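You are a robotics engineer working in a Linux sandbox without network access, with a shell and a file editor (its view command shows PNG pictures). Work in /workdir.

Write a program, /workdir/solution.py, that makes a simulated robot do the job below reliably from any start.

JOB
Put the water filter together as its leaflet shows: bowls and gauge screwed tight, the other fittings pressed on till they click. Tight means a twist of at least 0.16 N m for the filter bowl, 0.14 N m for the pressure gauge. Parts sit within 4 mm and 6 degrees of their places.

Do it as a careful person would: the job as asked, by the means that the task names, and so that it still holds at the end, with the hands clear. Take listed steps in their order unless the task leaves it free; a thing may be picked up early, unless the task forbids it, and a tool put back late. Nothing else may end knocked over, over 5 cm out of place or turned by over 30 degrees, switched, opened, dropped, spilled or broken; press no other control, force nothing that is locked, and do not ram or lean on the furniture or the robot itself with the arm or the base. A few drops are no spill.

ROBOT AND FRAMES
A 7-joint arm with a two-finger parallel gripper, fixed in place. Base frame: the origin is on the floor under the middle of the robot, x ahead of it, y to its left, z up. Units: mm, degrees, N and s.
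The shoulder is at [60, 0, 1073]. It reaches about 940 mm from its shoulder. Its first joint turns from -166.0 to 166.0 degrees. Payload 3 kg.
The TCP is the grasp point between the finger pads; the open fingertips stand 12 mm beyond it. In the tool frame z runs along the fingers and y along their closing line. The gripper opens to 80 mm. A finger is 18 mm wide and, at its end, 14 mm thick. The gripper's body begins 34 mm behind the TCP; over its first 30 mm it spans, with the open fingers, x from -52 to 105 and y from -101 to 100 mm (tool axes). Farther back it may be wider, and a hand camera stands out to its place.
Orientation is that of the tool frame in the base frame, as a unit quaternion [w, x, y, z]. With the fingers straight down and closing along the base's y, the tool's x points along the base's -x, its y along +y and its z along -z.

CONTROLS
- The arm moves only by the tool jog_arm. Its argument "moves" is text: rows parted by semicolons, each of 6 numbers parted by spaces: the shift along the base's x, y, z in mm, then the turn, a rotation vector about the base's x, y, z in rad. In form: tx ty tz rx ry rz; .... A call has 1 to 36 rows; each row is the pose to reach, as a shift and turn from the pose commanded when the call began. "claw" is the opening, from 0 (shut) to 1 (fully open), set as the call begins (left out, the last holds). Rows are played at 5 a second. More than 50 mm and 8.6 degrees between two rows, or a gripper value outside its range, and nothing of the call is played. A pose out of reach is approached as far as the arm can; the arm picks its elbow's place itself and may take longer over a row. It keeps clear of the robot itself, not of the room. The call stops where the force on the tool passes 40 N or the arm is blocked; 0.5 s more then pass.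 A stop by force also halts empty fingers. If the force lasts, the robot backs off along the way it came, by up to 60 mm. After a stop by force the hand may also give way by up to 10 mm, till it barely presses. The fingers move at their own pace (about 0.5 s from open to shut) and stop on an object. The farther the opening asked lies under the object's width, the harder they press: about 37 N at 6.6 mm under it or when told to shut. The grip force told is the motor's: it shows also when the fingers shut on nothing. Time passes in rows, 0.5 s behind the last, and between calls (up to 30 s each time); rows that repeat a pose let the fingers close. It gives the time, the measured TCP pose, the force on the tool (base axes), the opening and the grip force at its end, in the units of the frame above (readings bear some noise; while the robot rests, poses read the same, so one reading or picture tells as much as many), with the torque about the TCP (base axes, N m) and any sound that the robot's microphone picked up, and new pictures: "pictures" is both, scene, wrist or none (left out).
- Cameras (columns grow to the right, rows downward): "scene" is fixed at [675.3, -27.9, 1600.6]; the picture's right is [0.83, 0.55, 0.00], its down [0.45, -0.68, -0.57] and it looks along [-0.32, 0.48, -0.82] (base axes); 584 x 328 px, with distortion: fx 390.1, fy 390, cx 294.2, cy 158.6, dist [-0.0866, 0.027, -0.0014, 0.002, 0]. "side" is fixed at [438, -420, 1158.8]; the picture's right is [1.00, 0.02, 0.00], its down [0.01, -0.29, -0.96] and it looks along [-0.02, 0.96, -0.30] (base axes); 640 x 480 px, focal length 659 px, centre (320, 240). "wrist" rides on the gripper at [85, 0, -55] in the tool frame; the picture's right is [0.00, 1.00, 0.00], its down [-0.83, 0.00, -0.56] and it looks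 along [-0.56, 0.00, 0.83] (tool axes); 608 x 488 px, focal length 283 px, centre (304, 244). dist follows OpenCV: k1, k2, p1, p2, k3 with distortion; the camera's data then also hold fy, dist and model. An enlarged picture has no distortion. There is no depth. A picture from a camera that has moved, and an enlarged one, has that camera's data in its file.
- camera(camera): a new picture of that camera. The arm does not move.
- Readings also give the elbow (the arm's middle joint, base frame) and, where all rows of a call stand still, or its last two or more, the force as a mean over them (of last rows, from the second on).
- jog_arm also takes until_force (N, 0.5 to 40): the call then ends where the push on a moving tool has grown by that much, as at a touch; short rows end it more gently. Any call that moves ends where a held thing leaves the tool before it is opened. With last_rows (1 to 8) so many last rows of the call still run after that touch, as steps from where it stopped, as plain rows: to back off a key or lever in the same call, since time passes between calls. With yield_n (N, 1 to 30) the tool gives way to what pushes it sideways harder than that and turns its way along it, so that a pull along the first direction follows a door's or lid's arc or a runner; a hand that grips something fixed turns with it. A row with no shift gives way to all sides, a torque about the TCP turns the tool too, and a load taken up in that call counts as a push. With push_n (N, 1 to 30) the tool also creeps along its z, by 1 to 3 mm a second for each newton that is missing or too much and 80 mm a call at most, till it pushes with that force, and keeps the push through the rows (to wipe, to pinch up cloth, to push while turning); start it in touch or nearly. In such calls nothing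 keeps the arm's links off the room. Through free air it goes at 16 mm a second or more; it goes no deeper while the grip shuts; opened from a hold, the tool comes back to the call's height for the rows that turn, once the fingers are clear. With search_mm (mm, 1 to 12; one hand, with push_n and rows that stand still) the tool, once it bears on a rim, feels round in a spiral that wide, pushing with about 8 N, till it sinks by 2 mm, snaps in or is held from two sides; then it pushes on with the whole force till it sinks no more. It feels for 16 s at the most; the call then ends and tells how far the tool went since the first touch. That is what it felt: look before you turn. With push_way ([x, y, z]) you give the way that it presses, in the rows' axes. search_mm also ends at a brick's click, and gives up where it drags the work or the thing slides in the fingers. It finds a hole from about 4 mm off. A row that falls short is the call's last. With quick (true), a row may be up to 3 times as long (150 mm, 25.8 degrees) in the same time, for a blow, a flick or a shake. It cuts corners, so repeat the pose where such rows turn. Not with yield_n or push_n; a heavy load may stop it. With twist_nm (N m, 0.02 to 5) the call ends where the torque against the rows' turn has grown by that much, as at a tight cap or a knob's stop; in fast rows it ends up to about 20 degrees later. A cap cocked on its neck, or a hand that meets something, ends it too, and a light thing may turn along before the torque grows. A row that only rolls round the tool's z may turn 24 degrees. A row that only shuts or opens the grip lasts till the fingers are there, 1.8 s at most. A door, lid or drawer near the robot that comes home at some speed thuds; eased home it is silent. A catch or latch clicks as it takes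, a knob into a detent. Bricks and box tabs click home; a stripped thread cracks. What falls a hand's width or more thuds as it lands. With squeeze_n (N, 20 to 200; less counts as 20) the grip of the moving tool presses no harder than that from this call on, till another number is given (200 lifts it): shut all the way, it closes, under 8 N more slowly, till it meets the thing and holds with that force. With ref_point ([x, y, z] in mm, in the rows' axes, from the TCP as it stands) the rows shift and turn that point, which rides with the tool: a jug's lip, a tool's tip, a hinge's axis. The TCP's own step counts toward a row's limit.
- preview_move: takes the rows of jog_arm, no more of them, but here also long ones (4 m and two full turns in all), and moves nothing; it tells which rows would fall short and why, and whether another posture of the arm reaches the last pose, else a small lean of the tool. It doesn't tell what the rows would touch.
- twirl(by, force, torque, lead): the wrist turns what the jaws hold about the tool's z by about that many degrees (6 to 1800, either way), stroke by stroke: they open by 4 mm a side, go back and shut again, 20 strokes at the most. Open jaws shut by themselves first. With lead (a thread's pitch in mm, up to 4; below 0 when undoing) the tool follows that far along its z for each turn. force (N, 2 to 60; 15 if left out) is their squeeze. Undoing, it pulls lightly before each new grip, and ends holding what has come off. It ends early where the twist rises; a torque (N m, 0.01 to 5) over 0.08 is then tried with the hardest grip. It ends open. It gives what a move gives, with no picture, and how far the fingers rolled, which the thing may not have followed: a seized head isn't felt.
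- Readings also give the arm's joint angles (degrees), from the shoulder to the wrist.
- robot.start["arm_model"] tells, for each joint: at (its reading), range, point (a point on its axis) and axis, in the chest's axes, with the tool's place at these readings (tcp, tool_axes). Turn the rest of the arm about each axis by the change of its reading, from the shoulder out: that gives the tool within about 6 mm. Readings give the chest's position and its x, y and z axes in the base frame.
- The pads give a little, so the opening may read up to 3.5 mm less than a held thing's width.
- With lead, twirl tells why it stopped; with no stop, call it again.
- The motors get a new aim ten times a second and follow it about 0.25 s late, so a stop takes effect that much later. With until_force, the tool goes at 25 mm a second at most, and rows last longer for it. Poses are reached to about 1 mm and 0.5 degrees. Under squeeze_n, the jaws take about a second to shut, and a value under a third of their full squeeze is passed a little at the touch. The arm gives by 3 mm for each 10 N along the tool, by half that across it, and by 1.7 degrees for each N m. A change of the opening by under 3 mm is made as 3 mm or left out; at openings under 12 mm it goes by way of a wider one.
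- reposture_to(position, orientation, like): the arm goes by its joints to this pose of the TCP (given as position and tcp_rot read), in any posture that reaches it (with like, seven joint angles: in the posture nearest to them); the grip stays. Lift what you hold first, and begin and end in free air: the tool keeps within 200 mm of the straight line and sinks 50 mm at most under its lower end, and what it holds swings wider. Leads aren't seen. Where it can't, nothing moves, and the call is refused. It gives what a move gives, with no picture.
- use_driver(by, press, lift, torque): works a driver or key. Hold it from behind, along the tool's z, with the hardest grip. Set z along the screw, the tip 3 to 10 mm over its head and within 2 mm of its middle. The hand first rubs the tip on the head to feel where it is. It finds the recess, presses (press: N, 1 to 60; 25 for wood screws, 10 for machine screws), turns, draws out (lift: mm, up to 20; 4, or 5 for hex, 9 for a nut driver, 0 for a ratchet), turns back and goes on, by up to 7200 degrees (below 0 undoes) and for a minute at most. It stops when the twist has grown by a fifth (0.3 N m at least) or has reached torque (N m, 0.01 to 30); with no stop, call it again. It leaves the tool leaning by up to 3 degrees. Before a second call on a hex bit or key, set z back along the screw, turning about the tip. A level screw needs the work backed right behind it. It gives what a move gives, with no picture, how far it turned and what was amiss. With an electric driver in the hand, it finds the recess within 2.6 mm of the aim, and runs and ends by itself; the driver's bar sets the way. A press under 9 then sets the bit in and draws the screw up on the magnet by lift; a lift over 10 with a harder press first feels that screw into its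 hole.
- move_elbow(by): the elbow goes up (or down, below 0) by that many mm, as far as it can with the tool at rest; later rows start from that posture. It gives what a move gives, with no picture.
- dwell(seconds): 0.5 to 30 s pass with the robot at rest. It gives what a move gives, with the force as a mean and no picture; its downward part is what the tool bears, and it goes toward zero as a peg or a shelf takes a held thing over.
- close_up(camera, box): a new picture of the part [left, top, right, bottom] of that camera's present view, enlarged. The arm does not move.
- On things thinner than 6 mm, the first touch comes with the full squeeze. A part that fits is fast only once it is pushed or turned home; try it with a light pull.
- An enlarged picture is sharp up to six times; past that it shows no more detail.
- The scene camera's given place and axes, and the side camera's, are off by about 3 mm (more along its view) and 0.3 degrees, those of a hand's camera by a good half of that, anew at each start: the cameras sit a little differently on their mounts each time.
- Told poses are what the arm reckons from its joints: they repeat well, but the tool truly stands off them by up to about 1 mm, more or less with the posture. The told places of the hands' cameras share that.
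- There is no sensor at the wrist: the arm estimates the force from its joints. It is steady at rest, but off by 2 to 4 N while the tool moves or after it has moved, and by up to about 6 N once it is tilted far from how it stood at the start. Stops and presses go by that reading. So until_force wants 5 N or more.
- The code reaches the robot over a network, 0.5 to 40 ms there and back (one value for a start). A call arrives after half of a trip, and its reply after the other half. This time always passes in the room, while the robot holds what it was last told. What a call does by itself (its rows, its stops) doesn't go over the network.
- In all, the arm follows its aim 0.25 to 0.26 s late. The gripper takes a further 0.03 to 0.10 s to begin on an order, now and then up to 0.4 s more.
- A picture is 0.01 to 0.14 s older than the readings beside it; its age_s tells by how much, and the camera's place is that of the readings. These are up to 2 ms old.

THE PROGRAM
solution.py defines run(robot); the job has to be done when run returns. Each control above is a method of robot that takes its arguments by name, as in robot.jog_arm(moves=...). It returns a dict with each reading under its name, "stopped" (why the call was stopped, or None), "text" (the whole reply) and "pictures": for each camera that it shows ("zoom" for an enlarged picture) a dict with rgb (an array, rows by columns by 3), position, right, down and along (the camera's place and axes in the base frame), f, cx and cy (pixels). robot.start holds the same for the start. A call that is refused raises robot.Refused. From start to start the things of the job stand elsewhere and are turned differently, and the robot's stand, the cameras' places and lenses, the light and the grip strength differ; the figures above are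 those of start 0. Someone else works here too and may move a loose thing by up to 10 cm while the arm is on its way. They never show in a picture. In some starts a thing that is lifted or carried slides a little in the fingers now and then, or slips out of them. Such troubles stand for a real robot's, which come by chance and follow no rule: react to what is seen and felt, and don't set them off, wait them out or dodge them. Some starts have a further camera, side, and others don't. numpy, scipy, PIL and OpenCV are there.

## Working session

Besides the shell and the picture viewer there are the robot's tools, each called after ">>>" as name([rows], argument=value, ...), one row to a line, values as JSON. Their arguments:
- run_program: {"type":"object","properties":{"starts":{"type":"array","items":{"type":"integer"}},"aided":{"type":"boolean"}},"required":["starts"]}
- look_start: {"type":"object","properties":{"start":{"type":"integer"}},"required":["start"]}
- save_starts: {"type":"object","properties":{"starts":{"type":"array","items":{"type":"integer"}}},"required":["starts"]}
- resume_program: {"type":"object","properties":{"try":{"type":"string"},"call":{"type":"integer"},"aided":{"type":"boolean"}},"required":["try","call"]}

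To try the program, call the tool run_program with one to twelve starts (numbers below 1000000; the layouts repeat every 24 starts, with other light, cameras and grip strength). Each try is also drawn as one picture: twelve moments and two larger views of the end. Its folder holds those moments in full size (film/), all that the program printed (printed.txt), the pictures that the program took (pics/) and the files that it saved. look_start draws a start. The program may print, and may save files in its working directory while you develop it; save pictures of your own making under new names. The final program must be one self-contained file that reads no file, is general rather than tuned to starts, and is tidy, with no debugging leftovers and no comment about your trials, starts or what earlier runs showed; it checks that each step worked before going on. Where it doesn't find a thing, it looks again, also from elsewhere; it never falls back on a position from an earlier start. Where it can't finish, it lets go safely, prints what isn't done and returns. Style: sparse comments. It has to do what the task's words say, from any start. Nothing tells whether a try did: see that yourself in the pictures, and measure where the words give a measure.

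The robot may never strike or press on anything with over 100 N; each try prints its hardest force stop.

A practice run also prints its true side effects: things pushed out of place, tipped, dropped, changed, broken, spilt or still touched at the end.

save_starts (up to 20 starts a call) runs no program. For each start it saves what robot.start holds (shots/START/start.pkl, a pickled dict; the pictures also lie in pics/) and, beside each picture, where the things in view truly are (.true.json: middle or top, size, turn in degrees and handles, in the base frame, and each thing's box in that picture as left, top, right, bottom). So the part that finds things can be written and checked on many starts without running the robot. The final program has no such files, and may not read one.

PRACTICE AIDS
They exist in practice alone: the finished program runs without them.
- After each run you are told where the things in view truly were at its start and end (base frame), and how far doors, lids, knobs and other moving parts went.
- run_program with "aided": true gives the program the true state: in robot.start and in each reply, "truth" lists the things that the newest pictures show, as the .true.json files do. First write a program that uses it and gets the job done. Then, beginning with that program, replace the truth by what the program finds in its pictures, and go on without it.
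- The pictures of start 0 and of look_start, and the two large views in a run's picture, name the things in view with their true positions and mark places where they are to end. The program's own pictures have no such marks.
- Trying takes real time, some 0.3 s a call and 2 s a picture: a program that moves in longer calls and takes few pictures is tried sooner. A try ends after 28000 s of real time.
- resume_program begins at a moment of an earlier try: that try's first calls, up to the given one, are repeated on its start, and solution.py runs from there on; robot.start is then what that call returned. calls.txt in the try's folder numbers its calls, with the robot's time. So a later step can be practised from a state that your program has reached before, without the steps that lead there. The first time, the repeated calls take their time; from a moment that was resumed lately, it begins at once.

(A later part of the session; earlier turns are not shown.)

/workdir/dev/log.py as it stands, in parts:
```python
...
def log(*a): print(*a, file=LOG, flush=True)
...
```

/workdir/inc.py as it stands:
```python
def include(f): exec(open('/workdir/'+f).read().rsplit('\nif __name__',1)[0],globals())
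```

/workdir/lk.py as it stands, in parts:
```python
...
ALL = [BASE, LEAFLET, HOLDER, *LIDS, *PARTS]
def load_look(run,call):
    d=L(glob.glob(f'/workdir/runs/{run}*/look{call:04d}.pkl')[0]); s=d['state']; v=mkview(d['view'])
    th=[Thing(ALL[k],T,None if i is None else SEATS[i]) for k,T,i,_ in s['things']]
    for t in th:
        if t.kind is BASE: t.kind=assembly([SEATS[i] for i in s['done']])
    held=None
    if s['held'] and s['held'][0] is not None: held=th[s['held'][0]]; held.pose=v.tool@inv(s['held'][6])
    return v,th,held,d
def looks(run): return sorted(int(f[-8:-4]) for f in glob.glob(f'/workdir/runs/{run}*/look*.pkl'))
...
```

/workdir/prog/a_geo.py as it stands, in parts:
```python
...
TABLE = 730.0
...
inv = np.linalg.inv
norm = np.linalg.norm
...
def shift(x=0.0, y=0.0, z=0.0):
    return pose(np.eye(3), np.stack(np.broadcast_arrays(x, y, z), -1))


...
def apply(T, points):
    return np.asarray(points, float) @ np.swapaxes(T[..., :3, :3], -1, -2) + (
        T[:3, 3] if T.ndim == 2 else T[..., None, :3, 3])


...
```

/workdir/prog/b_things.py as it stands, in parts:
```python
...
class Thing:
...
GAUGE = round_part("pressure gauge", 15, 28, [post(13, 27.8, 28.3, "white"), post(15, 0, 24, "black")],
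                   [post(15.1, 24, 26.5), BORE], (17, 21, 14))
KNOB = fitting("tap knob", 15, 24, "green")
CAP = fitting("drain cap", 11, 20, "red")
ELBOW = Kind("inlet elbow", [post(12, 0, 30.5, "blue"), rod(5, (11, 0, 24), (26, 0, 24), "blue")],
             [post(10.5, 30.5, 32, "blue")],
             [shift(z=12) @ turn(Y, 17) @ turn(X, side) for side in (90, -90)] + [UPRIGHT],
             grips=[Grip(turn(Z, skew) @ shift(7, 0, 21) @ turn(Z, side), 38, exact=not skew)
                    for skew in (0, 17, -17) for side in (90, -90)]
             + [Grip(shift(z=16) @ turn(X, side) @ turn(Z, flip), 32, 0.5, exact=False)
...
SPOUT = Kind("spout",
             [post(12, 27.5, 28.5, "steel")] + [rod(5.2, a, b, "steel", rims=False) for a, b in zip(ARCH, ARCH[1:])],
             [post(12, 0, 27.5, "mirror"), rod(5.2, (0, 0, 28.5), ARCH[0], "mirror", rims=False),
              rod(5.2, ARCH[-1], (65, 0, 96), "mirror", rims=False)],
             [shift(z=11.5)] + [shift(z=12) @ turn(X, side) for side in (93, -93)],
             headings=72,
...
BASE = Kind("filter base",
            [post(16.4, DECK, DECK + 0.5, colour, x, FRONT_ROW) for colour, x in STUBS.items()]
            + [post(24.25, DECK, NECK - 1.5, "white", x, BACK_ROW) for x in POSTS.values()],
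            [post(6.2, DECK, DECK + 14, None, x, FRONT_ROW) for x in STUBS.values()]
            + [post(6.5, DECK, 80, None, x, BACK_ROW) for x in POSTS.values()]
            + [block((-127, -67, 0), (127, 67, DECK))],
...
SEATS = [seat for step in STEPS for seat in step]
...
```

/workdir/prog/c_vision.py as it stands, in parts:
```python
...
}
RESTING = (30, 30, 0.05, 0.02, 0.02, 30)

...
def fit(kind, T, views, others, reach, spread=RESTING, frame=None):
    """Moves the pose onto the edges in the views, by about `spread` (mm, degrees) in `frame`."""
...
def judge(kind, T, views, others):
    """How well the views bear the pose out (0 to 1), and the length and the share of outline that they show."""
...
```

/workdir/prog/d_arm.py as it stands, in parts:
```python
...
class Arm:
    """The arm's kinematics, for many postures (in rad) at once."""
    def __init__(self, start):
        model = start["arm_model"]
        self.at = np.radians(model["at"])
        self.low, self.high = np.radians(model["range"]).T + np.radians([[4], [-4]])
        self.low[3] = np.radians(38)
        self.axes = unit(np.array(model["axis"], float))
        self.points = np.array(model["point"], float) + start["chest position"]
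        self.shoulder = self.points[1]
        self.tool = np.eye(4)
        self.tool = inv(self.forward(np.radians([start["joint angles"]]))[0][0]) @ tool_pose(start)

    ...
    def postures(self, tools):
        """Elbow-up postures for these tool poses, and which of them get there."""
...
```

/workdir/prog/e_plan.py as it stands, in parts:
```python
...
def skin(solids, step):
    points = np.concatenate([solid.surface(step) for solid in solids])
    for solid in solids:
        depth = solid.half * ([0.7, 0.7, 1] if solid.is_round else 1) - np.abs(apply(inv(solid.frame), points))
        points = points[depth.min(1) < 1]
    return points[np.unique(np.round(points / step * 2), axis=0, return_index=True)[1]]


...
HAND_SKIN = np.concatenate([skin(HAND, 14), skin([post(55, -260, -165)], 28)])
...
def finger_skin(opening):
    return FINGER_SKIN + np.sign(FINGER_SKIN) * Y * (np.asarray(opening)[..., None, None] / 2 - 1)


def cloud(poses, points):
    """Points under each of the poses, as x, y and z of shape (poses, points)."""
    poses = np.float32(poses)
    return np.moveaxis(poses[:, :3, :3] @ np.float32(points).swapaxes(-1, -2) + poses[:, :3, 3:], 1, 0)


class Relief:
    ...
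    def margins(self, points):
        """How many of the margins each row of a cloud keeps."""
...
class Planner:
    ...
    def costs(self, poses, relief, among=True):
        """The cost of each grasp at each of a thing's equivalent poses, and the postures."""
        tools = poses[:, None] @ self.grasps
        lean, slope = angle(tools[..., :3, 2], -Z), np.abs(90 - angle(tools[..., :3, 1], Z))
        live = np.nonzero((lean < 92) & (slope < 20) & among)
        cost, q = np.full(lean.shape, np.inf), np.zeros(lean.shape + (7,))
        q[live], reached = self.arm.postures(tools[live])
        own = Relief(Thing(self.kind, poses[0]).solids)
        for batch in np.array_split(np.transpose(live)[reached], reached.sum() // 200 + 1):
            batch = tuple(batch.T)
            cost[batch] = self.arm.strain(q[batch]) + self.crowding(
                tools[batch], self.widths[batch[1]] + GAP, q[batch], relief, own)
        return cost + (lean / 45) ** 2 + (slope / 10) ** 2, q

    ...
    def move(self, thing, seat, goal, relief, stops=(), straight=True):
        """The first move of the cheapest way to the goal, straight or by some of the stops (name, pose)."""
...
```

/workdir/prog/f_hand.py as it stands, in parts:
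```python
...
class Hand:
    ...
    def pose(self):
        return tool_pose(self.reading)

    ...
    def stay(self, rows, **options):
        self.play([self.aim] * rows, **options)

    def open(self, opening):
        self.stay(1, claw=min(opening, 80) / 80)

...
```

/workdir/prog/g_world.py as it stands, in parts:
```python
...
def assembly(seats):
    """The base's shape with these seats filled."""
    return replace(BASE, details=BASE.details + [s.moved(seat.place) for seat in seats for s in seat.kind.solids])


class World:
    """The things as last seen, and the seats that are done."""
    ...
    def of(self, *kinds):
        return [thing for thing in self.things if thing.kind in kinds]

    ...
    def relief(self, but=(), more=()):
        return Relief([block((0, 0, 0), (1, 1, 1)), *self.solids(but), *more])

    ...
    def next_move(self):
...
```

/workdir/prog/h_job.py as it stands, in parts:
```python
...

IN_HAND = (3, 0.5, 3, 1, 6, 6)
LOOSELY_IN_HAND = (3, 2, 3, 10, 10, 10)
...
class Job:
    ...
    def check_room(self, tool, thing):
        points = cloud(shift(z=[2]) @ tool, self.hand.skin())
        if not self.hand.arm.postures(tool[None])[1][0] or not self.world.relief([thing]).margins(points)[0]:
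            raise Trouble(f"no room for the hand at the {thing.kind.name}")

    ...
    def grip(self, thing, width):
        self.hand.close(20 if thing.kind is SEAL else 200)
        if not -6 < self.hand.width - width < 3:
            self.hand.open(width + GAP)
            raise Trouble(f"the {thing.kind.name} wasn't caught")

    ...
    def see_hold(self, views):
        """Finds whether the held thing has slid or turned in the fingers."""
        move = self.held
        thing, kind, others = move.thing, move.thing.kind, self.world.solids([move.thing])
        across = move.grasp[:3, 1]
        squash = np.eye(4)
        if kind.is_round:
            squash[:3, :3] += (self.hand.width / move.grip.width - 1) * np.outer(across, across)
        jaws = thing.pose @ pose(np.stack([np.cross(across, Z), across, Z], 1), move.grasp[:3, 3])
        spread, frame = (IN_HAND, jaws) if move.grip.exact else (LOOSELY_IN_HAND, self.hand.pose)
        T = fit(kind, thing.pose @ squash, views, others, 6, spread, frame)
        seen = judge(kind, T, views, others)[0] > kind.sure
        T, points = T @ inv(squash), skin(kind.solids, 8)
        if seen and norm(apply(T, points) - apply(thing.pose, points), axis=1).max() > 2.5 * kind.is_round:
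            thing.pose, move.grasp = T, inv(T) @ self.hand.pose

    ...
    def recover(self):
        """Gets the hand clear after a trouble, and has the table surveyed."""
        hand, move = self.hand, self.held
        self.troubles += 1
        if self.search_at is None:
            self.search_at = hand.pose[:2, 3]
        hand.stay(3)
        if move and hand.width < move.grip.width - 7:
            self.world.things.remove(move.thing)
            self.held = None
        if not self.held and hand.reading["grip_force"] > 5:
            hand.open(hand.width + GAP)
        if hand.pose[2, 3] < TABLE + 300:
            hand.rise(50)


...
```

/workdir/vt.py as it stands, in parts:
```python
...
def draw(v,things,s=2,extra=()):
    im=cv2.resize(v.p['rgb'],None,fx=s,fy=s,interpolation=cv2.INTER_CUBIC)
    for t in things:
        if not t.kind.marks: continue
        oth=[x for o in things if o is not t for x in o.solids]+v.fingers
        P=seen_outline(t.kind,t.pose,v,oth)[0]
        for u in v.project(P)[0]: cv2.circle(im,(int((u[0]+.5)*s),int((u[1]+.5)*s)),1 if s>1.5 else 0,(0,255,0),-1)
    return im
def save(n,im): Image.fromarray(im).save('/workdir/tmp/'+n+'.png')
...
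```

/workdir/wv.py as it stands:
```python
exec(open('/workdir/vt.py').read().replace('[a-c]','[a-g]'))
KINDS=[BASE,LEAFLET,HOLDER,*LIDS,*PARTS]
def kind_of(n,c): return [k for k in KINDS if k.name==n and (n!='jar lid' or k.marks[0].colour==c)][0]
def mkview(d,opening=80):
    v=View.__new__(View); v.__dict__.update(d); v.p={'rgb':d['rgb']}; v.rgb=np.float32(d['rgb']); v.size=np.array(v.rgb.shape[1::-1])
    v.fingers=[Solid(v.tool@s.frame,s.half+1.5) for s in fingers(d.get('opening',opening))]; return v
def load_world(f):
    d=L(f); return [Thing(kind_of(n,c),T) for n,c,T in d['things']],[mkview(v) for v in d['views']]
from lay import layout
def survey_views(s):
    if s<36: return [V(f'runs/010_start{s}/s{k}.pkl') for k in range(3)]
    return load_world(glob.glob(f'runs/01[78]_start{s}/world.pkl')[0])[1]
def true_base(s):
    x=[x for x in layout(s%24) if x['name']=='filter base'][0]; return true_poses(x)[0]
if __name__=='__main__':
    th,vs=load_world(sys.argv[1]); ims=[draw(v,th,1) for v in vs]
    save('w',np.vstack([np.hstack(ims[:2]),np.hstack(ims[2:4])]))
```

View /workdir/runs/021_start0/film.png

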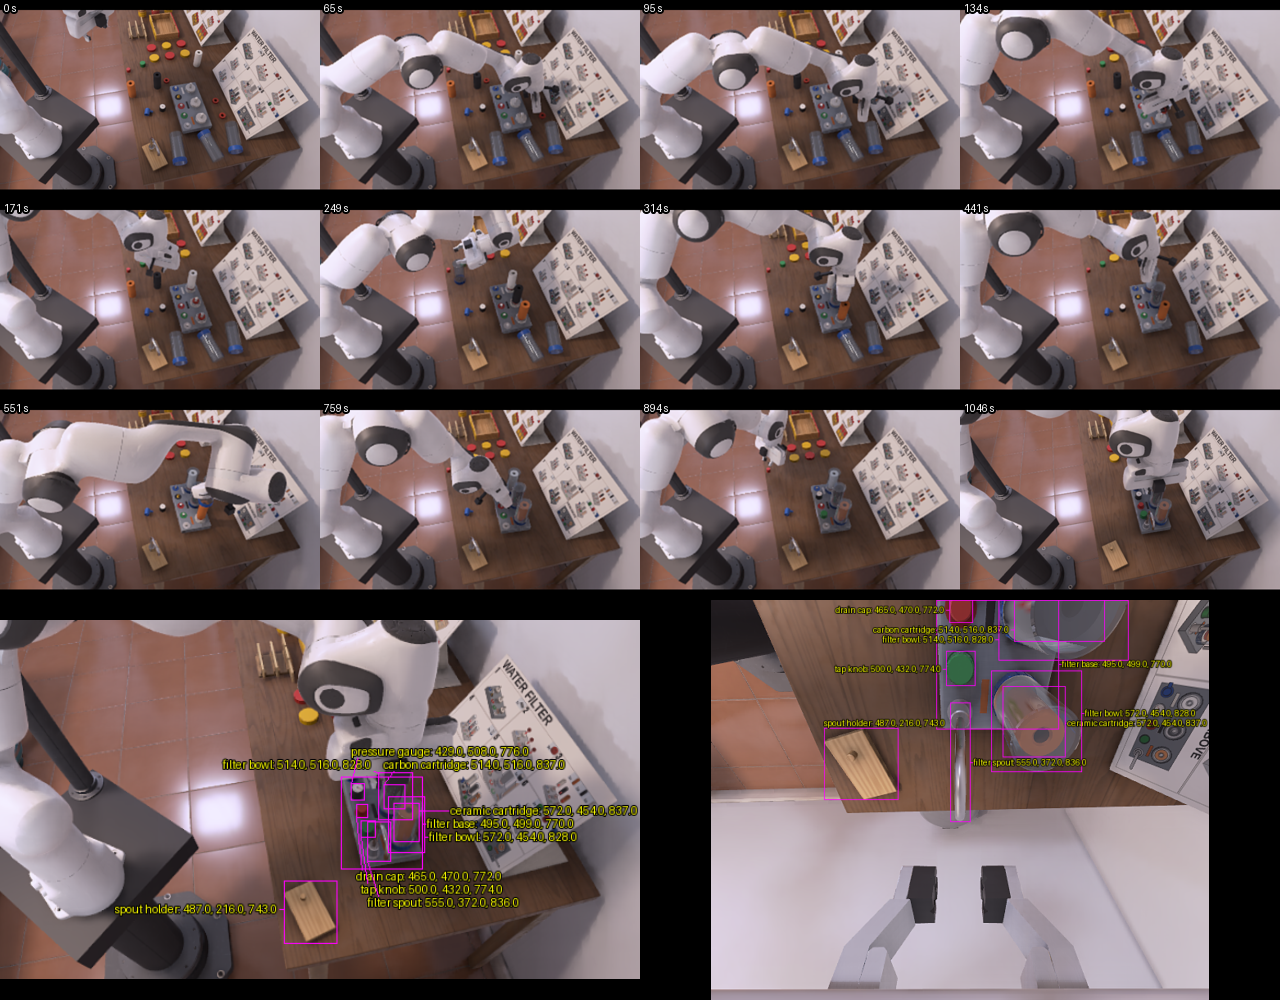

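```bash
cd /workdir && export OMP_NUM_THREADS=1 && cat > ih.py <<'EOF'
exec(open('inc.py').read()); include('lk.py')
def held_looks(run):
    out=[]
    for c in looks(run):
        v,th,t,d=load_look(run,c)
        if t: out.append((c,v,th,t,d))
    return out
if __name__=='__main__':
    ims=[]; seen=set()
    for c,v,th,t,d in held_looks(sys.argv[1]):
        key=(t.kind.name,d['state']['held'][2])
        if t.kind in (GAUGE,KNOB,CAP,ELBOW,SPOUT) and key not in seen:
            seen.add(key); print(c,key)
            ims.append(draw(v,[t],3)[3*270:3*430,3*234:3*374] if t.kind is not SPOUT else cv2.resize(draw(v,[t],2)[2*100:,2*134:2*474],(420,480)))
    save('lk',np.vstack([np.hstack(ims[:3]),np.hstack(ims[3:6])]))
EOF
python3 ih.py 021_start0; grep -h "in hand" runs/021_start[35]/log.txt | sed 's/.*err//' | awk '{printf "%s; ", $0}' | sed 's/yaw [^;]*;/;/g; s/  */ /g'
```

```text
266 ('pressure gauge', 'seat')
372 ('tap knob', 'seat')
391 ('drain cap', 'seat')
410 ('inlet elbow', 'table')
420 ('inlet elbow', 'seat')
438 ('spout', 'seat')
 [-2.4 0.3 -0.1] tilt 0.1/0 ; [ 1.1 0.2 -0.8] tilt 0.2/0 ; [-0.4 2.1 0.2] tilt 0.1/0 ; [-1.3 -0. 0.1] tilt 0.2/0 ; [-0.3 0.5 -0.6] tilt 0.3/0 ; [-0.2 -0.5 -0.2] tilt 0.4/0 ; [-1.2 -0.1 0.1] tilt 0.0/0 ; [-1.2 -0.4 -0. ] tilt 0.3/0 ; [ 0.1 1. -1.3] tilt 0.7/0 ; [-0.6 -1. -0.3] tilt 0.3/0 ; [-0.8 -0.5 -0.3] tilt 0.1/0 ; [-0.5 -0.6 -1. ] tilt 0.4/1 ; [ 1.1 -0.1 -0.1] tilt 0.2/0 ; [ 0.9 0.2 -0.4] tilt 0.2/0 ; [-0.8 -1.3 0.5] tilt 1.0/0 ; [-0.8 -1.2 0.8] tilt 0.1/1 ; [-2.1 4.6 -0.1] tilt 88.2/90 ; [ 0.6 -0.8 1.2] tilt 0.3/0 ; [-1. -0.3 0.8] tilt 1.1/0 ; [-0.2 -0.8 0.3] tilt 0.2/0 ; [-0.4 -0.7 -0.3] tilt 0.3/0 ; [-1. -1. 0.2] tilt 1.4/0 ; [-2.9 -3.3 1.1] tilt 1.6/1 ; [ 2. 1.8 -1.9] tilt 8.1/1 ; [-1.8 -2.6 0.9] tilt 6.0/7 ; [-1.7 -3.1 -0.3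] tilt 12.6/16 ; [ 0.6 -0.2 0.6] tilt 1.3/0 ; [ 3.1 -3.7 -2.6] tilt 4.1/1 ; 
```

View /workdir/tmp/lk.png

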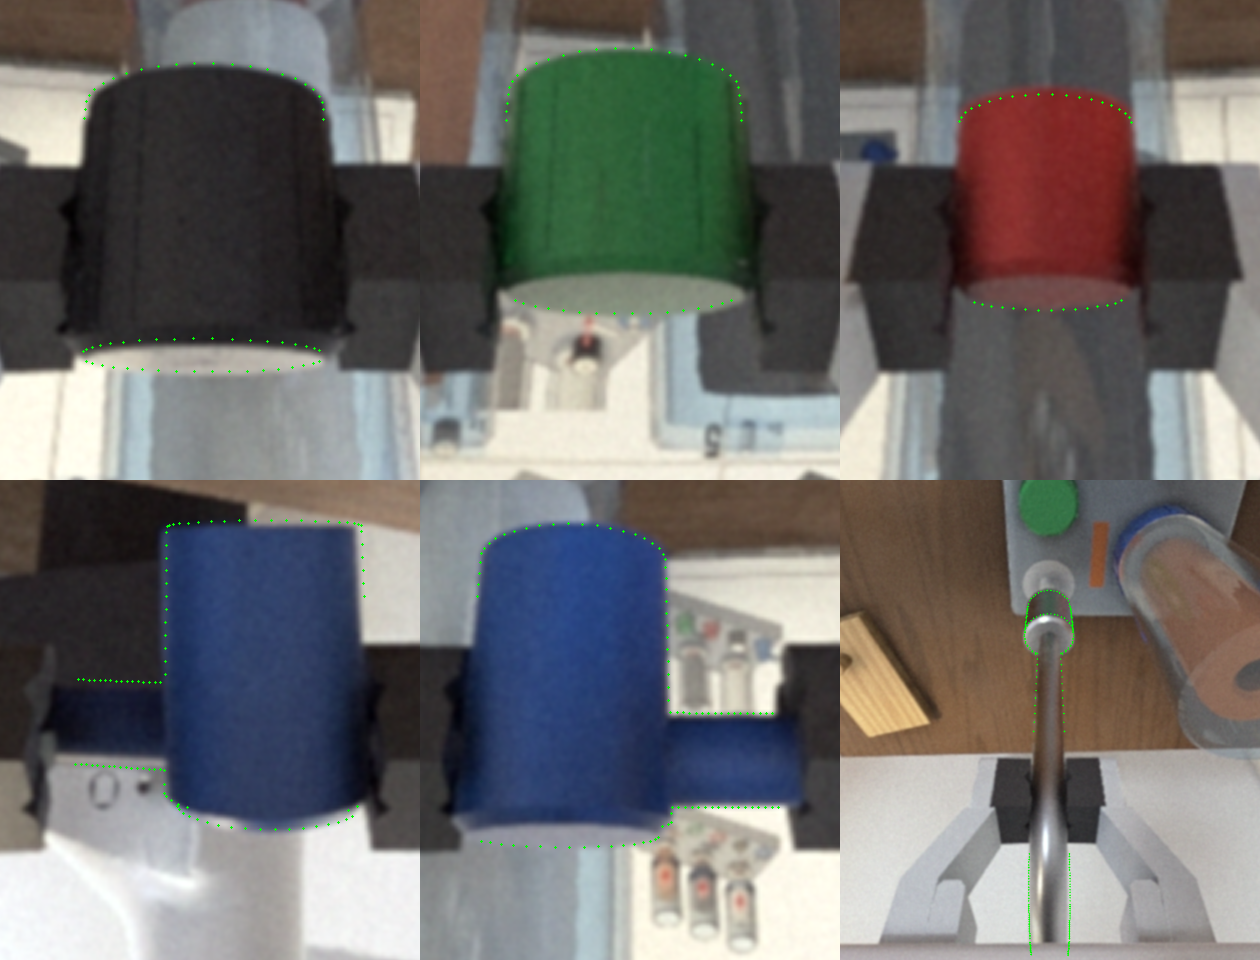

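```bash
cd /workdir && export OMP_NUM_THREADS=1 && cat > lg.sh <<'EOF'
#!/bin/bash
# lg.sh RUN FROM TO [calls]: the log between two states
awk -v a="[$2]" -v b="[$3]" '$1==a{p=1} $1==b{p=0} p' /workdir/runs/$1*/log.txt | if [ -z "$4" ]; then grep -v "^    #"; else cat; fi | sed 's/np.float64//g; s/ -0\. / 0 /g; s/ 0\. / 0 /g; s/  */ /g; s/the commanded.*//; s/the force on the tool changed by as much as was asked/TOUCH/' | cut -c1-160
EOF
chmod +x lg.sh; ./lg.sh 021_start3 1 7 | grep -v "^\[\|seat seal"; ./lg.sh 021_start3 11 13
cat > st.py <<'EOF'
exec(open('inc.py').read()); include('lk.py')
def load_state(run,k):
    s=L(glob.glob(f'/workdir/runs/{run}*/states.pkl')[0])[k]
    arm=Arm.__new__(Arm); arm.__dict__.update(s['arm']); w=World(arm)
    w.things=[Thing(ALL[k],T,None if i is None else SEATS[i],tu) for k,T,i,tu in s['things']]; w.done=[SEATS[i] for i in s['done']]; w.ground=s['ground']
    w.base=w.of(BASE)[0]; w.base.kind=assembly(w.done); return w,s
EOF
cat > t13.py <<'EOF'
exec(open('inc.py').read()); include('st.py')
w,s=load_state('021_start3',13); m=w.next_move(); tool=m.source@m.grasp
R=w.relief([m.thing])
for op in (48,47,49):
  for z in (0,2):
    print(op,z,R.margins(cloud(shift(z=[z])@tool,finger_skin(op))),R.margins(cloud(shift(z=[z])@tool,HAND_SKIN)))
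print(m.cost,w.arm.postures(tool[None]))
EOF
python3 t13.py
```

```text
take seal at [288.1 482.7 736. ] -> seat cost 1.0 lean 7,7 grip 1
 follow seal True score 0.91 share 1.00 moved [ 1.2 1. 0 ] 0.0 err [-1.8 -0.3 0 ] tilt 0.0/0 yaw -0.0/152.0
deliver seal seat
 fit hand seal score 0.84 share 0.54 by [-0.2 0.1 0.5] [-0.2 2.9 0 ] 
 in hand: err [-2.4 0.3 -0.1] tilt 0.1/0 yaw -167.5/150.0
 follow filter base True score 0.76 share 0.59 moved [1.2 0.8 0 ] 0.1 err [-2.3 -0.1 0.1] tilt 0.0/0 yaw -47.9/-48.0
 follow filter base True score 0.75 share 0.69 moved [-0.2 0.1 0 ] 0.1 err [-1.6 0 0.1] tilt 0.0/0 yaw -47.8/-48.0
take seal at [294.4 667.5 736. ] -> seat cost 2.1 lean 15,14 grip 0
 follow seal True score 0.91 share 1.00 moved [ 1.6 2.2 0 ] 0.0 err [-2. 1.7 0 ] tilt 0.0/0 yaw 0.0/-164.0
deliver seal seat
 fit hand seal score 0.85 share 0.63 by [-0.7 -0.1 1.1] [ 0 0.6 0 ] 
 in hand: err [ 1.1 0.2 -0.8] tilt 0.2/0 yaw -17.6/44.0
 follow filter base True score 0.71 share 0.65 moved [ 2.1 -0.2 0.1] 0.3 err [ 0.6 -0.2 0.2] tilt 0.0/0 yaw -48.0/-48.0
 follow filter base True score 0.71 share 0.62 moved [-0.1 -0.1 0.1] 0.1 err [ 0.4 -0.3 0.3] tilt 0.0/0 yaw -48.0/-48.0
take seal at [348.9 789.2 736. ] -> seat cost 2.6 lean 22,22 grip 1
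 follow seal True score 0.91 share 1.00 moved [3.5 3.1 0 ] 0.0 err [-0.6 2.3 0 ] tilt 0.0/0 yaw 0.0/53.0
deliver seal seat
 fit hand seal score 0.85 share 0.62 by [0.4 0.5 1. ] [ 0 -0.1 0 ] 
 in hand: err [-0.4 2.1 0.2] tilt 0.1/0 yaw 86.8/65.0
 follow filter base True score 0.70 share 0.81 moved [-0.8 1.7 0.1] 0.0 err [-0.4 1.5 0.5] tilt 0.0/0 yaw -48.0/-48.0
 follow filter base True score 0.71 share 0.80 moved [ 0 -0.8 0.1] 0.2 err [-0.3 1.6 0.6] tilt 0.0/0 yaw -48.2/-48.0
[11] call 70 cpu 65
take carbon cartridge at [507.7 765.6 777.5] -> seat cost 6.9 lean 30,29 grip 0
 follow carbon cartridge True score 0.91 share 1.00 moved [ 2.2 0.3 0 ] 0.0 err [-1.1 -1.1 0.5] tilt 0.0/0 yaw 0.0/-124.0
TROUBLE no room for the hand at the carbon cartridge
[12] call 76 cpu 68
survey
 follow filter base True score 0.82 share 0.81 moved [-3.7 -0.6 0 ] 0.1 err [-2.7 -0.7 0.7] tilt 0.0/0 yaw -48.1/-48.0
 missing [] leaflets 1
48 0 [6] [4]
48 2 [6] [4]
47 0 [6] [4]
47 2 [6] [4]
49 0 [6] [4]
49 2 [6] [4]
4.9034263213851474 (array([[ 1.04,  1.36,  0.  ,  0.69,  0.01,  0.56, -3.16]]), array([ True]))
```

```bash
cd /workdir && export OMP_NUM_THREADS=1 && python3 - <<'EOF'
def sub(f,a,b,cnt=1):
    s=open(f).read(); assert a in s,(f,a); open(f,'w').write(s.replace(a,b,cnt))
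sub('prog/c_vision.py','RESTING = (30, 30, 0.05, 0.02, 0.02, 30)','RESTING = (30, 30, 0.001, 0.001, 0.001, 30)')
sub('prog/h_job.py','IN_HAND = (3, 0.5, 3, 1, 6, 6)','IN_HAND = (0.4, 0.2, 4, 0.2, 1, 0.3)')
sub('prog/h_job.py','> 2.5 * kind.is_round:','> 2.5 * move.grip.exact:')
sub('prog/h_job.py','''        if not self.hand.arm.postures(tool[None])[1][0] or not self.world.relief([thing]).margins(points)[0]:''','''        if not self.world.relief([thing]).margins(points)[0]:''')
sub('prog/h_job.py','''            self.search_at = hand.pose[:2, 3]
        hand.stay(3)''','''            self.search_at = hand.pose[:2, 3]
            hand.arm.mishaps.append(hand.pose)
        hand.stay(3)''')
sub('prog/d_arm.py','''        self.shoulder = self.points[1]
''','''        self.shoulder = self.points[1]
        self.mishaps = []
''')
sub('prog/e_plan.py','''        return cost + (lean / 45) ** 2''','''        for mishap in self.arm.mishaps:
            cost += 2 * ((norm(tools[..., :2, 3] - mishap[:2, 3], axis=-1) < 25)
                         & (np.abs(tools[..., :3, :3] - mishap[:3, :3]).max((-1, -2)) < 0.2))
        return cost + (lean / 45) ** 2''')
EOF
cat > t14.py <<'EOF'
exec(open('inc.py').read()); include('ih.py')
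np.set_printoptions(precision=1)
def inhand(v,th,t,d,spread):
    grasp=d['state']['held'][6]; grip=t.kind.grips[d['state']['held'][7]]; across=grasp[:3,1]; squash=np.eye(4)
    if t.kind.is_round: squash[:3,:3]+=(d['view']['opening']/grip.width-1)*np.outer(across,across)
    jaws=t.pose@pose(np.stack([np.cross(across,Z),across,Z],1),grasp[:3,3]); oth=[s for o in th if o is not t for s in o.solids]
    T=fit(t.kind,t.pose@squash,[v],oth,6,spread,jaws); sc=judge(t.kind,T,[v],oth)[0]; T=T@inv(squash); P=skin(t.kind.solids,8)
    return norm(apply(T,P)-apply(t.pose,P),axis=1).max(),sc
if __name__=='__main__':
  for run in sys.argv[1:]:
    print(run,L(f'runs/{run}/states.pkl')[1]['offset']); last=None
    for c,v,th,t,d in held_looks(run):
        if last and c-last<5 or not t.kind.grips[d['state']['held'][7]].exact or v.eye[2]>TABLE+440: last=c; continue
        last=c; print(t.kind.name[-5:],'%.1f/%.2f'%inhand(v,th,t,d,(0.4,0.2,4,0.2,1,0.3)),end='; ')
    print()
EOF
python3 t14.py 021_start0 021_start3 021_start5
```

```text
021_start0 [ 2.1  0.7 -1.8]
seal 1.9/0.87; seal 1.8/0.86; seal 1.3/0.54; ridge 1.2/0.69; ridge 1.7/0.88; ridge 1.9/0.86;  bowl 4.7/0.49;  bowl 1.1/0.55;  bowl 3.0/0.54;  bowl 0.8/0.50;  bowl 6.1/0.45;  bowl 2.3/0.63; gauge 0.8/0.73;  knob 0.6/0.50; n cap 1.4/0.48; elbow 0.3/0.70; spout 1.9/0.59; 
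021_start3 [-1.2  1.2  0.5]
seal 0.5/0.84; seal 0.7/0.85; seal 1.2/0.85; ridge 1.8/0.94; ridge 1.3/0.70; 
021_start5 [-0.9 -0.1  1.1]
seal 0.8/0.85; seal 0.8/0.81; seal 1.9/0.85; ridge 1.8/0.90; ridge 0.5/0.72; ridge 2.6/0.92;  bowl 1.4/0.62;  bowl 1.1/0.56;  bowl 1.3/0.52;  bowl 6.8/0.49;  bowl 1.7/0.64; gauge 1.5/0.71;  knob 1.8/0.53; n cap 1.2/0.49; elbow 0.8/0.84; spout 4.4/0.52; 
```

```bash
cd /workdir && ls && cat build.sh && wc -l prog/*.py
```

```text
__pycache__
an.py
build.sh
col.py
dev
geo1.py
geo2.py
ih.py
inc.py
lay.py
lg.sh
lk.py
m.py
mk.sh
mont.py
pd.py
pd2.py
pics
prog
ps.py
pt.py
pv.py
pv2.py
resume.py
runs
shots
solution.py
src
st.py
start0
t1.py
t10.py
t11.py
t12.py
t13.py
t14.py
t2.py
t3.py
t4.py
t5.py
t6.py
t7.py
t8.py
t9.py
tmp
vt.py
wv.py
#!/bin/bash
# build.sh [dev files...]: concatenates prog/*.py (and dev files) into solution.py
cd /workdir
python3 - "$@" <<'PY'
import sys,glob
parts=[open(f).read().strip('\n') for f in sorted(glob.glob('prog/*.py'))+sys.argv[1:]]
open('solution.py','w').write('\n\n\n'.join(parts)+'\n')
PY
python3 -m py_compile solution.py
  134 prog/a_geo.py
  181 prog/b_things.py
  304 prog/c_vision.py
   53 prog/d_arm.py
  182 prog/e_plan.py
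  108 prog/f_hand.py
  175 prog/g_world.py
  267 prog/h_job.py
 1404 total
```

```bash
cd /workdir && cat prog/a_geo.py prog/b_things.py
```

```text
"""Puts the water filter together, finding everything with the wrist camera.

Lengths are in mm. A pose is a 4x4 matrix; a part's frame lies in the middle of
its open end, with z along its axis.
"""
from dataclasses import dataclass, field, replace
from functools import cached_property

import cv2
import numpy as np
from scipy.ndimage import maximum_filter1d
from scipy.spatial.transform import Rotation, Slerp

TABLE = 730.0
X, Y, Z = np.eye(3)
inv = np.linalg.inv
norm = np.linalg.norm


# ---------------------------------------------------------------- geometry

def unit(v):
    return v / (norm(v, axis=-1, keepdims=True) + 1e-12)


def rotation(vector):
    return Rotation.from_rotvec(vector).as_matrix()


def rotvec(R):
    return Rotation.from_matrix(R).as_rotvec()


def pose(R, p):
    R, p = np.asarray(R, float), np.asarray(p, float)
    T = np.zeros(np.broadcast_shapes(R.shape[:-2], p.shape[:-1]) + (4, 4))
    T[..., :3, :3], T[..., :3, 3], T[..., 3, 3] = R, p, 1
    return T


def shift(x=0.0, y=0.0, z=0.0):
    return pose(np.eye(3), np.stack(np.broadcast_arrays(x, y, z), -1))


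def turn(axis, degrees):
    return pose(rotation(np.radians(degrees)[..., None] * axis), np.zeros(3))


def apply(T, points):
    return np.asarray(points, float) @ np.swapaxes(T[..., :3, :3], -1, -2) + (
        T[:3, 3] if T.ndim == 2 else T[..., None, :3, 3])


def angle(a, b):
    return np.degrees(np.arccos(np.clip(np.sum(unit(a) * unit(b), -1), -1, 1)))


def heading(v):
    return np.degrees(np.arctan2(v[1], v[0]))


def apart(A, B):
    """The distance and the angle between poses."""
    return (norm(A[..., :3, 3] - B[..., :3, 3], axis=-1),
            np.degrees(norm(rotvec(A[..., :3, :3] @ np.swapaxes(B[..., :3, :3], -1, -2)), axis=-1)))


def tool_pose(reading):
    w, x, y, z = reading["tcp_rot"]
    return pose(Rotation.from_quat([x, y, z, w]).as_matrix(), reading["position"])


DOWN = turn(Y, 180)


@dataclass(eq=False)
class Solid:
    """A box, or a cylinder along its z."""
    frame: np.ndarray
    half: np.ndarray
    is_round: bool = False
    colour: str = None
    rims: bool = True

    def moved(self, T):
        return Solid(T @ self.frame, self.half, self.is_round, self.colour, self.rims)

    def entry(self, origins, ways):
        """How far along each ray the solid begins; inf for a miss."""
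        R = inv(self.frame[:3, :3]).T
        o, d = (origins - self.frame[:3, 3]) @ R / self.half, ways @ R / self.half + 1e-12
        o, d = np.broadcast_arrays(o, d)
        near, far = (-np.sign(d) - o) / d, (np.sign(d) - o) / d
        if self.is_round:
            a, b, c = ((u[..., :2] * v[..., :2]).sum(-1) for u, v in ((d, d), (o, d), (o, o)))
            square = b * b - a * (c - 1)
            root = np.sqrt(np.abs(square)) * np.sign(square)
            near[..., :2], far[..., :2] = ((-b - root) / a)[..., None], ((-b + root) / a)[..., None]
        near, far = near.max(-1), far.min(-1)
        return np.where((near < far) & (far > 0), near, np.inf)

    def surface(self, step):
        sides = [np.linspace(-1, 1, int(2 * h / step) + 2) for h in self.half]
        grid = np.stack(np.meshgrid(*sides), -1).reshape(-1, 3)
        grid = grid[np.abs(grid).max(1) > 0.999]
        if self.is_round:
            grid[:, :2] = unit(grid[:, :2]) * np.abs(grid[:, :2]).max(1, keepdims=True)
        return apply(self.frame, grid * self.half)


def rod(radius, start, end, colour=None, rims=True):
    start, end = np.array(start, float), np.array(end, float)
    z = unit(end - start)
    x = unit(np.cross(z, X if abs(z[1]) > 0.9 else Y))
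    frame = pose(np.stack([x, np.cross(z, x), z], 1), (start + end) / 2)
    return Solid(frame, np.array([radius, radius, norm(end - start) / 2]), True, colour, rims)


def post(radius, low, high, colour=None, x=0, y=0):
    return rod(radius, (x, y, low), (x, y, high), colour)


def block(low, high):
    low, high = np.array(low, float), np.array(high, float)
    return Solid(shift(*(low + high) / 2), np.abs(high - low) / 2)


def border(block_, colour):
    """The edges of a block's top, each as start, end, outward way and the colour inside."""
    corners = apply(block_.frame, block_.half * [(-1, -1, 1), (1, -1, 1), (1, 1, 1), (-1, 1, 1)])
    return [(a, b, unit(np.cross(b - a, block_.frame[:3, 2])), colour)
            for a, b in zip(corners, np.roll(corners, -1, 0))]


# ---------------------------------------------------------------- the things

@dataclass(eq=False)
class Kind:
    """A thing's shape. It is spotted by its marks, foremost the first, or `top` when upright."""
    name: str
    marks: list
    details: list = field(default_factory=list)
    rests: list = field(default_factory=lambda: [UPRIGHT])
    edges: list = field(default_factory=list)
    count: int = 1
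    is_round: bool = False
    reversible: bool = False
    slack: float = 3.0
    sure: float = 0.4
    headings: int = 24
    grips: list = field(default_factory=list)
    top: Solid = None

    @property
    def solids(self):
        return self.marks + self.details

    @cached_property
    def middle(self):
        spans = [apply(solid.frame, [-solid.half, solid.half]) for solid in self.solids]
        return (np.min(spans, (0, 1)) + np.max(spans, (0, 1))) / 2

    @property
    def is_squat(self):
        return self.middle[2] < 20

    @cached_property
    def symmetries(self):
        if not self.is_round:
            return UPRIGHT[None]
        spins = turn(Z, np.arange(24) * 15)
        flip = shift(*2 * self.middle) @ DOWN
        return np.concatenate([spins, flip @ spins]) if self.reversible else spins


@dataclass(eq=False)
class Grip:
    """A spot to close the fingers on, along the frame's y."""
    frame: np.ndarray
    width: float
    cost: float = 0.0
    exact: bool = True


@dataclass(eq=False)
class Thing:
    kind: Kind
    pose: np.ndarray
    seat: "Seat" = None
    turned: float = 0.0
    doubted: bool = False

    @property
    def solids(self):
        return [solid.moved(self.pose) for solid in self.kind.solids]

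    @property
    def middle(self):
        return apply(self.pose, self.kind.middle)


UPRIGHT = np.eye(4)


def round_part(name, radius, height, marks, details, levels, count=1, reversible=False):
    rests = [UPRIGHT, shift(z=radius) @ turn(Y, 90)] + [shift(z=height) @ DOWN] * (not reversible)
    grips = [Grip(shift(z=level), 2 * radius, 0.4 * rank) for rank, level in enumerate(levels)]
    return Kind(name, marks, details, rests, count=count, is_round=True, reversible=reversible, grips=grips)


def cartridge(name, colour):
    return round_part(name, 19, 95, [post(19, 0, 95, colour)], [], (79, 85, 68, 48), reversible=True)


def fitting(name, radius, height, colour):
    details = [post(radius - 1.5, height - 1.5, height, colour), BORE]
    return round_part(name, radius, height, [post(radius, 0, height - 1.5, colour)], details, (height - 8, height - 11))


BORE = post(6.5, -0.2, 0.2, "dark")
SEAL = round_part("seal", 15, 12, [post(15, 0, 12, "red")], [], (11.5, 13.5, 6), count=3, reversible=True)
SEDIMENT = cartridge("sediment cartridge", "white")
CARBON = cartridge("carbon cartridge", "black")
CERAMIC = cartridge("ceramic cartridge", "orange")
BOWL = round_part("filter bowl", 28.5, 132, [post(29, 0, 18, "blue"), post(28.2, 18, 132, "clear")], [],
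                  (119, 124, 105, 66, 30, 10), count=3)
BOWL.top = post(28.2, 131, 132, "clear")
GAUGE = round_part("pressure gauge", 15, 28, [post(13, 27.8, 28.3, "white"), post(15, 0, 24, "black")],
                   [post(15.1, 24, 26.5), BORE], (17, 21, 14))
KNOB = fitting("tap knob", 15, 24, "green")
CAP = fitting("drain cap", 11, 20, "red")
ELBOW = Kind("inlet elbow", [post(12, 0, 30.5, "blue"), rod(5, (11, 0, 24), (26, 0, 24), "blue")],
             [post(10.5, 30.5, 32, "blue")],
             [shift(z=12) @ turn(Y, 17) @ turn(X, side) for side in (90, -90)] + [UPRIGHT],
             grips=[Grip(turn(Z, skew) @ shift(7, 0, 21) @ turn(Z, side), 38, exact=not skew)
                    for skew in (0, 17, -17) for side in (90, -90)]
             + [Grip(shift(z=16) @ turn(X, side) @ turn(Z, flip), 32, 0.5, exact=False)
                for side in (90, -90) for flip in (0, 180)])
ARCH = [(0, 0, 115), (3.4, 0, 128), (12.5, 0, 137), (25, 0, 140.5),
        (40, 0, 140.5), (52.5, 0, 137), (61.6, 0, 128), (65, 0, 115)]
SPOUT = Kind("spout",
             [post(12, 27.5, 28.5, "steel")] + [rod(5.2, a, b, "steel", rims=False) for a, b in zip(ARCH, ARCH[1:])],
             [post(12, 0, 27.5, "mirror"), rod(5.2, (0, 0, 28.5), ARCH[0], "mirror", rims=False),
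              rod(5.2, ARCH[-1], (65, 0, 96), "mirror", rims=False)],
             [shift(z=11.5)] + [shift(z=12) @ turn(X, side) for side in (93, -93)],
             headings=72,
             grips=[Grip(shift(z=level) @ turn(Z, way + side), width, exact=not way)
                    for level, way, width in ((115, 0, 10.4), (60, 90, 10.4)) for side in (0, 180)])
HOLDER = Kind("spout holder", [], [block((-30, -33, 0), (85, 33, 11)), post(6, 11, 25)])

DECK, NECK, FRONT_ROW, BACK_ROW = 32.0, 48.0, -42.0, 26.0
STUBS = {"green": 52, "red": 0, "blue": -104, "black": -52, "white": 104}
POSTS = {"white": -85, "black": 0, "orange": 85}
BASE = Kind("filter base",
            [post(16.4, DECK, DECK + 0.5, colour, x, FRONT_ROW) for colour, x in STUBS.items()]
            + [post(24.25, DECK, NECK - 1.5, "white", x, BACK_ROW) for x in POSTS.values()],
            [post(6.2, DECK, DECK + 14, None, x, FRONT_ROW) for x in STUBS.values()]
            + [post(6.5, DECK, 80, None, x, BACK_ROW) for x in POSTS.values()]
            + [block((-127, -67, 0), (127, 67, DECK))],
            edges=[edge for colour, x in POSTS.items()
                   for edge in border(block((x - 20, -16.2, DECK), (x + 20, -7.2, DECK + 0.5)), colour)],
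            slack=6, headings=90,
            grips=[Grip(shift(0, BACK_ROW, NECK - 1) @ turn(Z, side), 48.5) for side in (0, 180)])


@dataclass(eq=False)
class Seat:
    """A part's place on the base. It meets its post `lead_in` above that, its thread `thread` above."""
    kind: Kind
    place: np.ndarray
    lead_in: float
    thread: float = 0.0
    turns: float = 0.0
    clicks: bool = False


def front_seat(kind, colour, heading=0, **how):
    return Seat(kind, shift(STUBS[colour], FRONT_ROW, DECK) @ turn(Z, heading), 14, **how)


STEPS = [
    [Seat(SEAL, shift(x, BACK_ROW, NECK), 32) for x in POSTS.values()],
    [Seat(kind, shift(x, BACK_ROW, NECK + 12), 20) for kind, x in zip((SEDIMENT, CARBON, CERAMIC), POSTS.values())],
    [Seat(BOWL, shift(x, BACK_ROW, DECK), 16, thread=8, turns=2) for x in sorted(POSTS.values(), key=abs)],
    [front_seat(GAUGE, "black", thread=6, turns=3)],
    [front_seat(KNOB, "green", clicks=True), front_seat(CAP, "red", clicks=True),
     front_seat(ELBOW, "blue", 180, clicks=True)],
    [front_seat(SPOUT, "white", clicks=True)],
]
SEATS = [seat for step in STEPS for seat in step]
PARTS = [CERAMIC, SEDIMENT, CARBON, BOWL, SEAL, KNOB, CAP, ELBOW, GAUGE, SPOUT]

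LEAN = shift(z=5) @ turn(X, 61)
LEAFLET = Kind("leaflet", [Solid(LEAN @ shift(195, 12, -1), np.array([10, 10, 1]), colour="white")],
               [block((-210, 0, -3), (210, 297, 0)).moved(LEAN), block((-210, 20, 0), (210, 193, 25))],
               edges=[edge for k, edge in enumerate(border(block((-210, 0, -3), (210, 90, 0)).moved(LEAN), "white"))
                      if k != 2],
               count=2, slack=7, sure=0.65, headings=180)
LIDS = [Kind("jar lid", [post(27.5, 0, 16, colour)], count=8, is_round=True) for colour in ("red", "yellow")]


def fingers(opening):
    """Solids that cover the two fingers, in the tool's frame."""
    pad = block((-9, 0, -7), (9, 14, 12))
    shank = block((-10.5, -7, -12), (10.5, 7, 10)).moved(shift(y=13, z=-13) @ turn(X, 35))
    root = block((-11, 8, -34), (11, 27, -18))
    return [solid.moved(turn(Z, side) @ shift(y=opening / 2)) for side in (0, 180) for solid in (pad, shank, root)]


HAND = [block((-21, -102, -55), (21, 102, -34)), block((-26, -102, -78), (26, 102, -55)),
        block((-31, -96, -105), (31, 96, -78)), block((-52, -17, -82), (-29, 17, -40)),
        block((-15, -15, -12), (15, 15, 12)).moved(shift(93, 0, -66) @ turn(Y, -34)),
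        rod(7, (30, 0, -93), (84, 0, -71)), post(45, -165, -105), block((-40, -90, -146), (40, -30, -106))]
```

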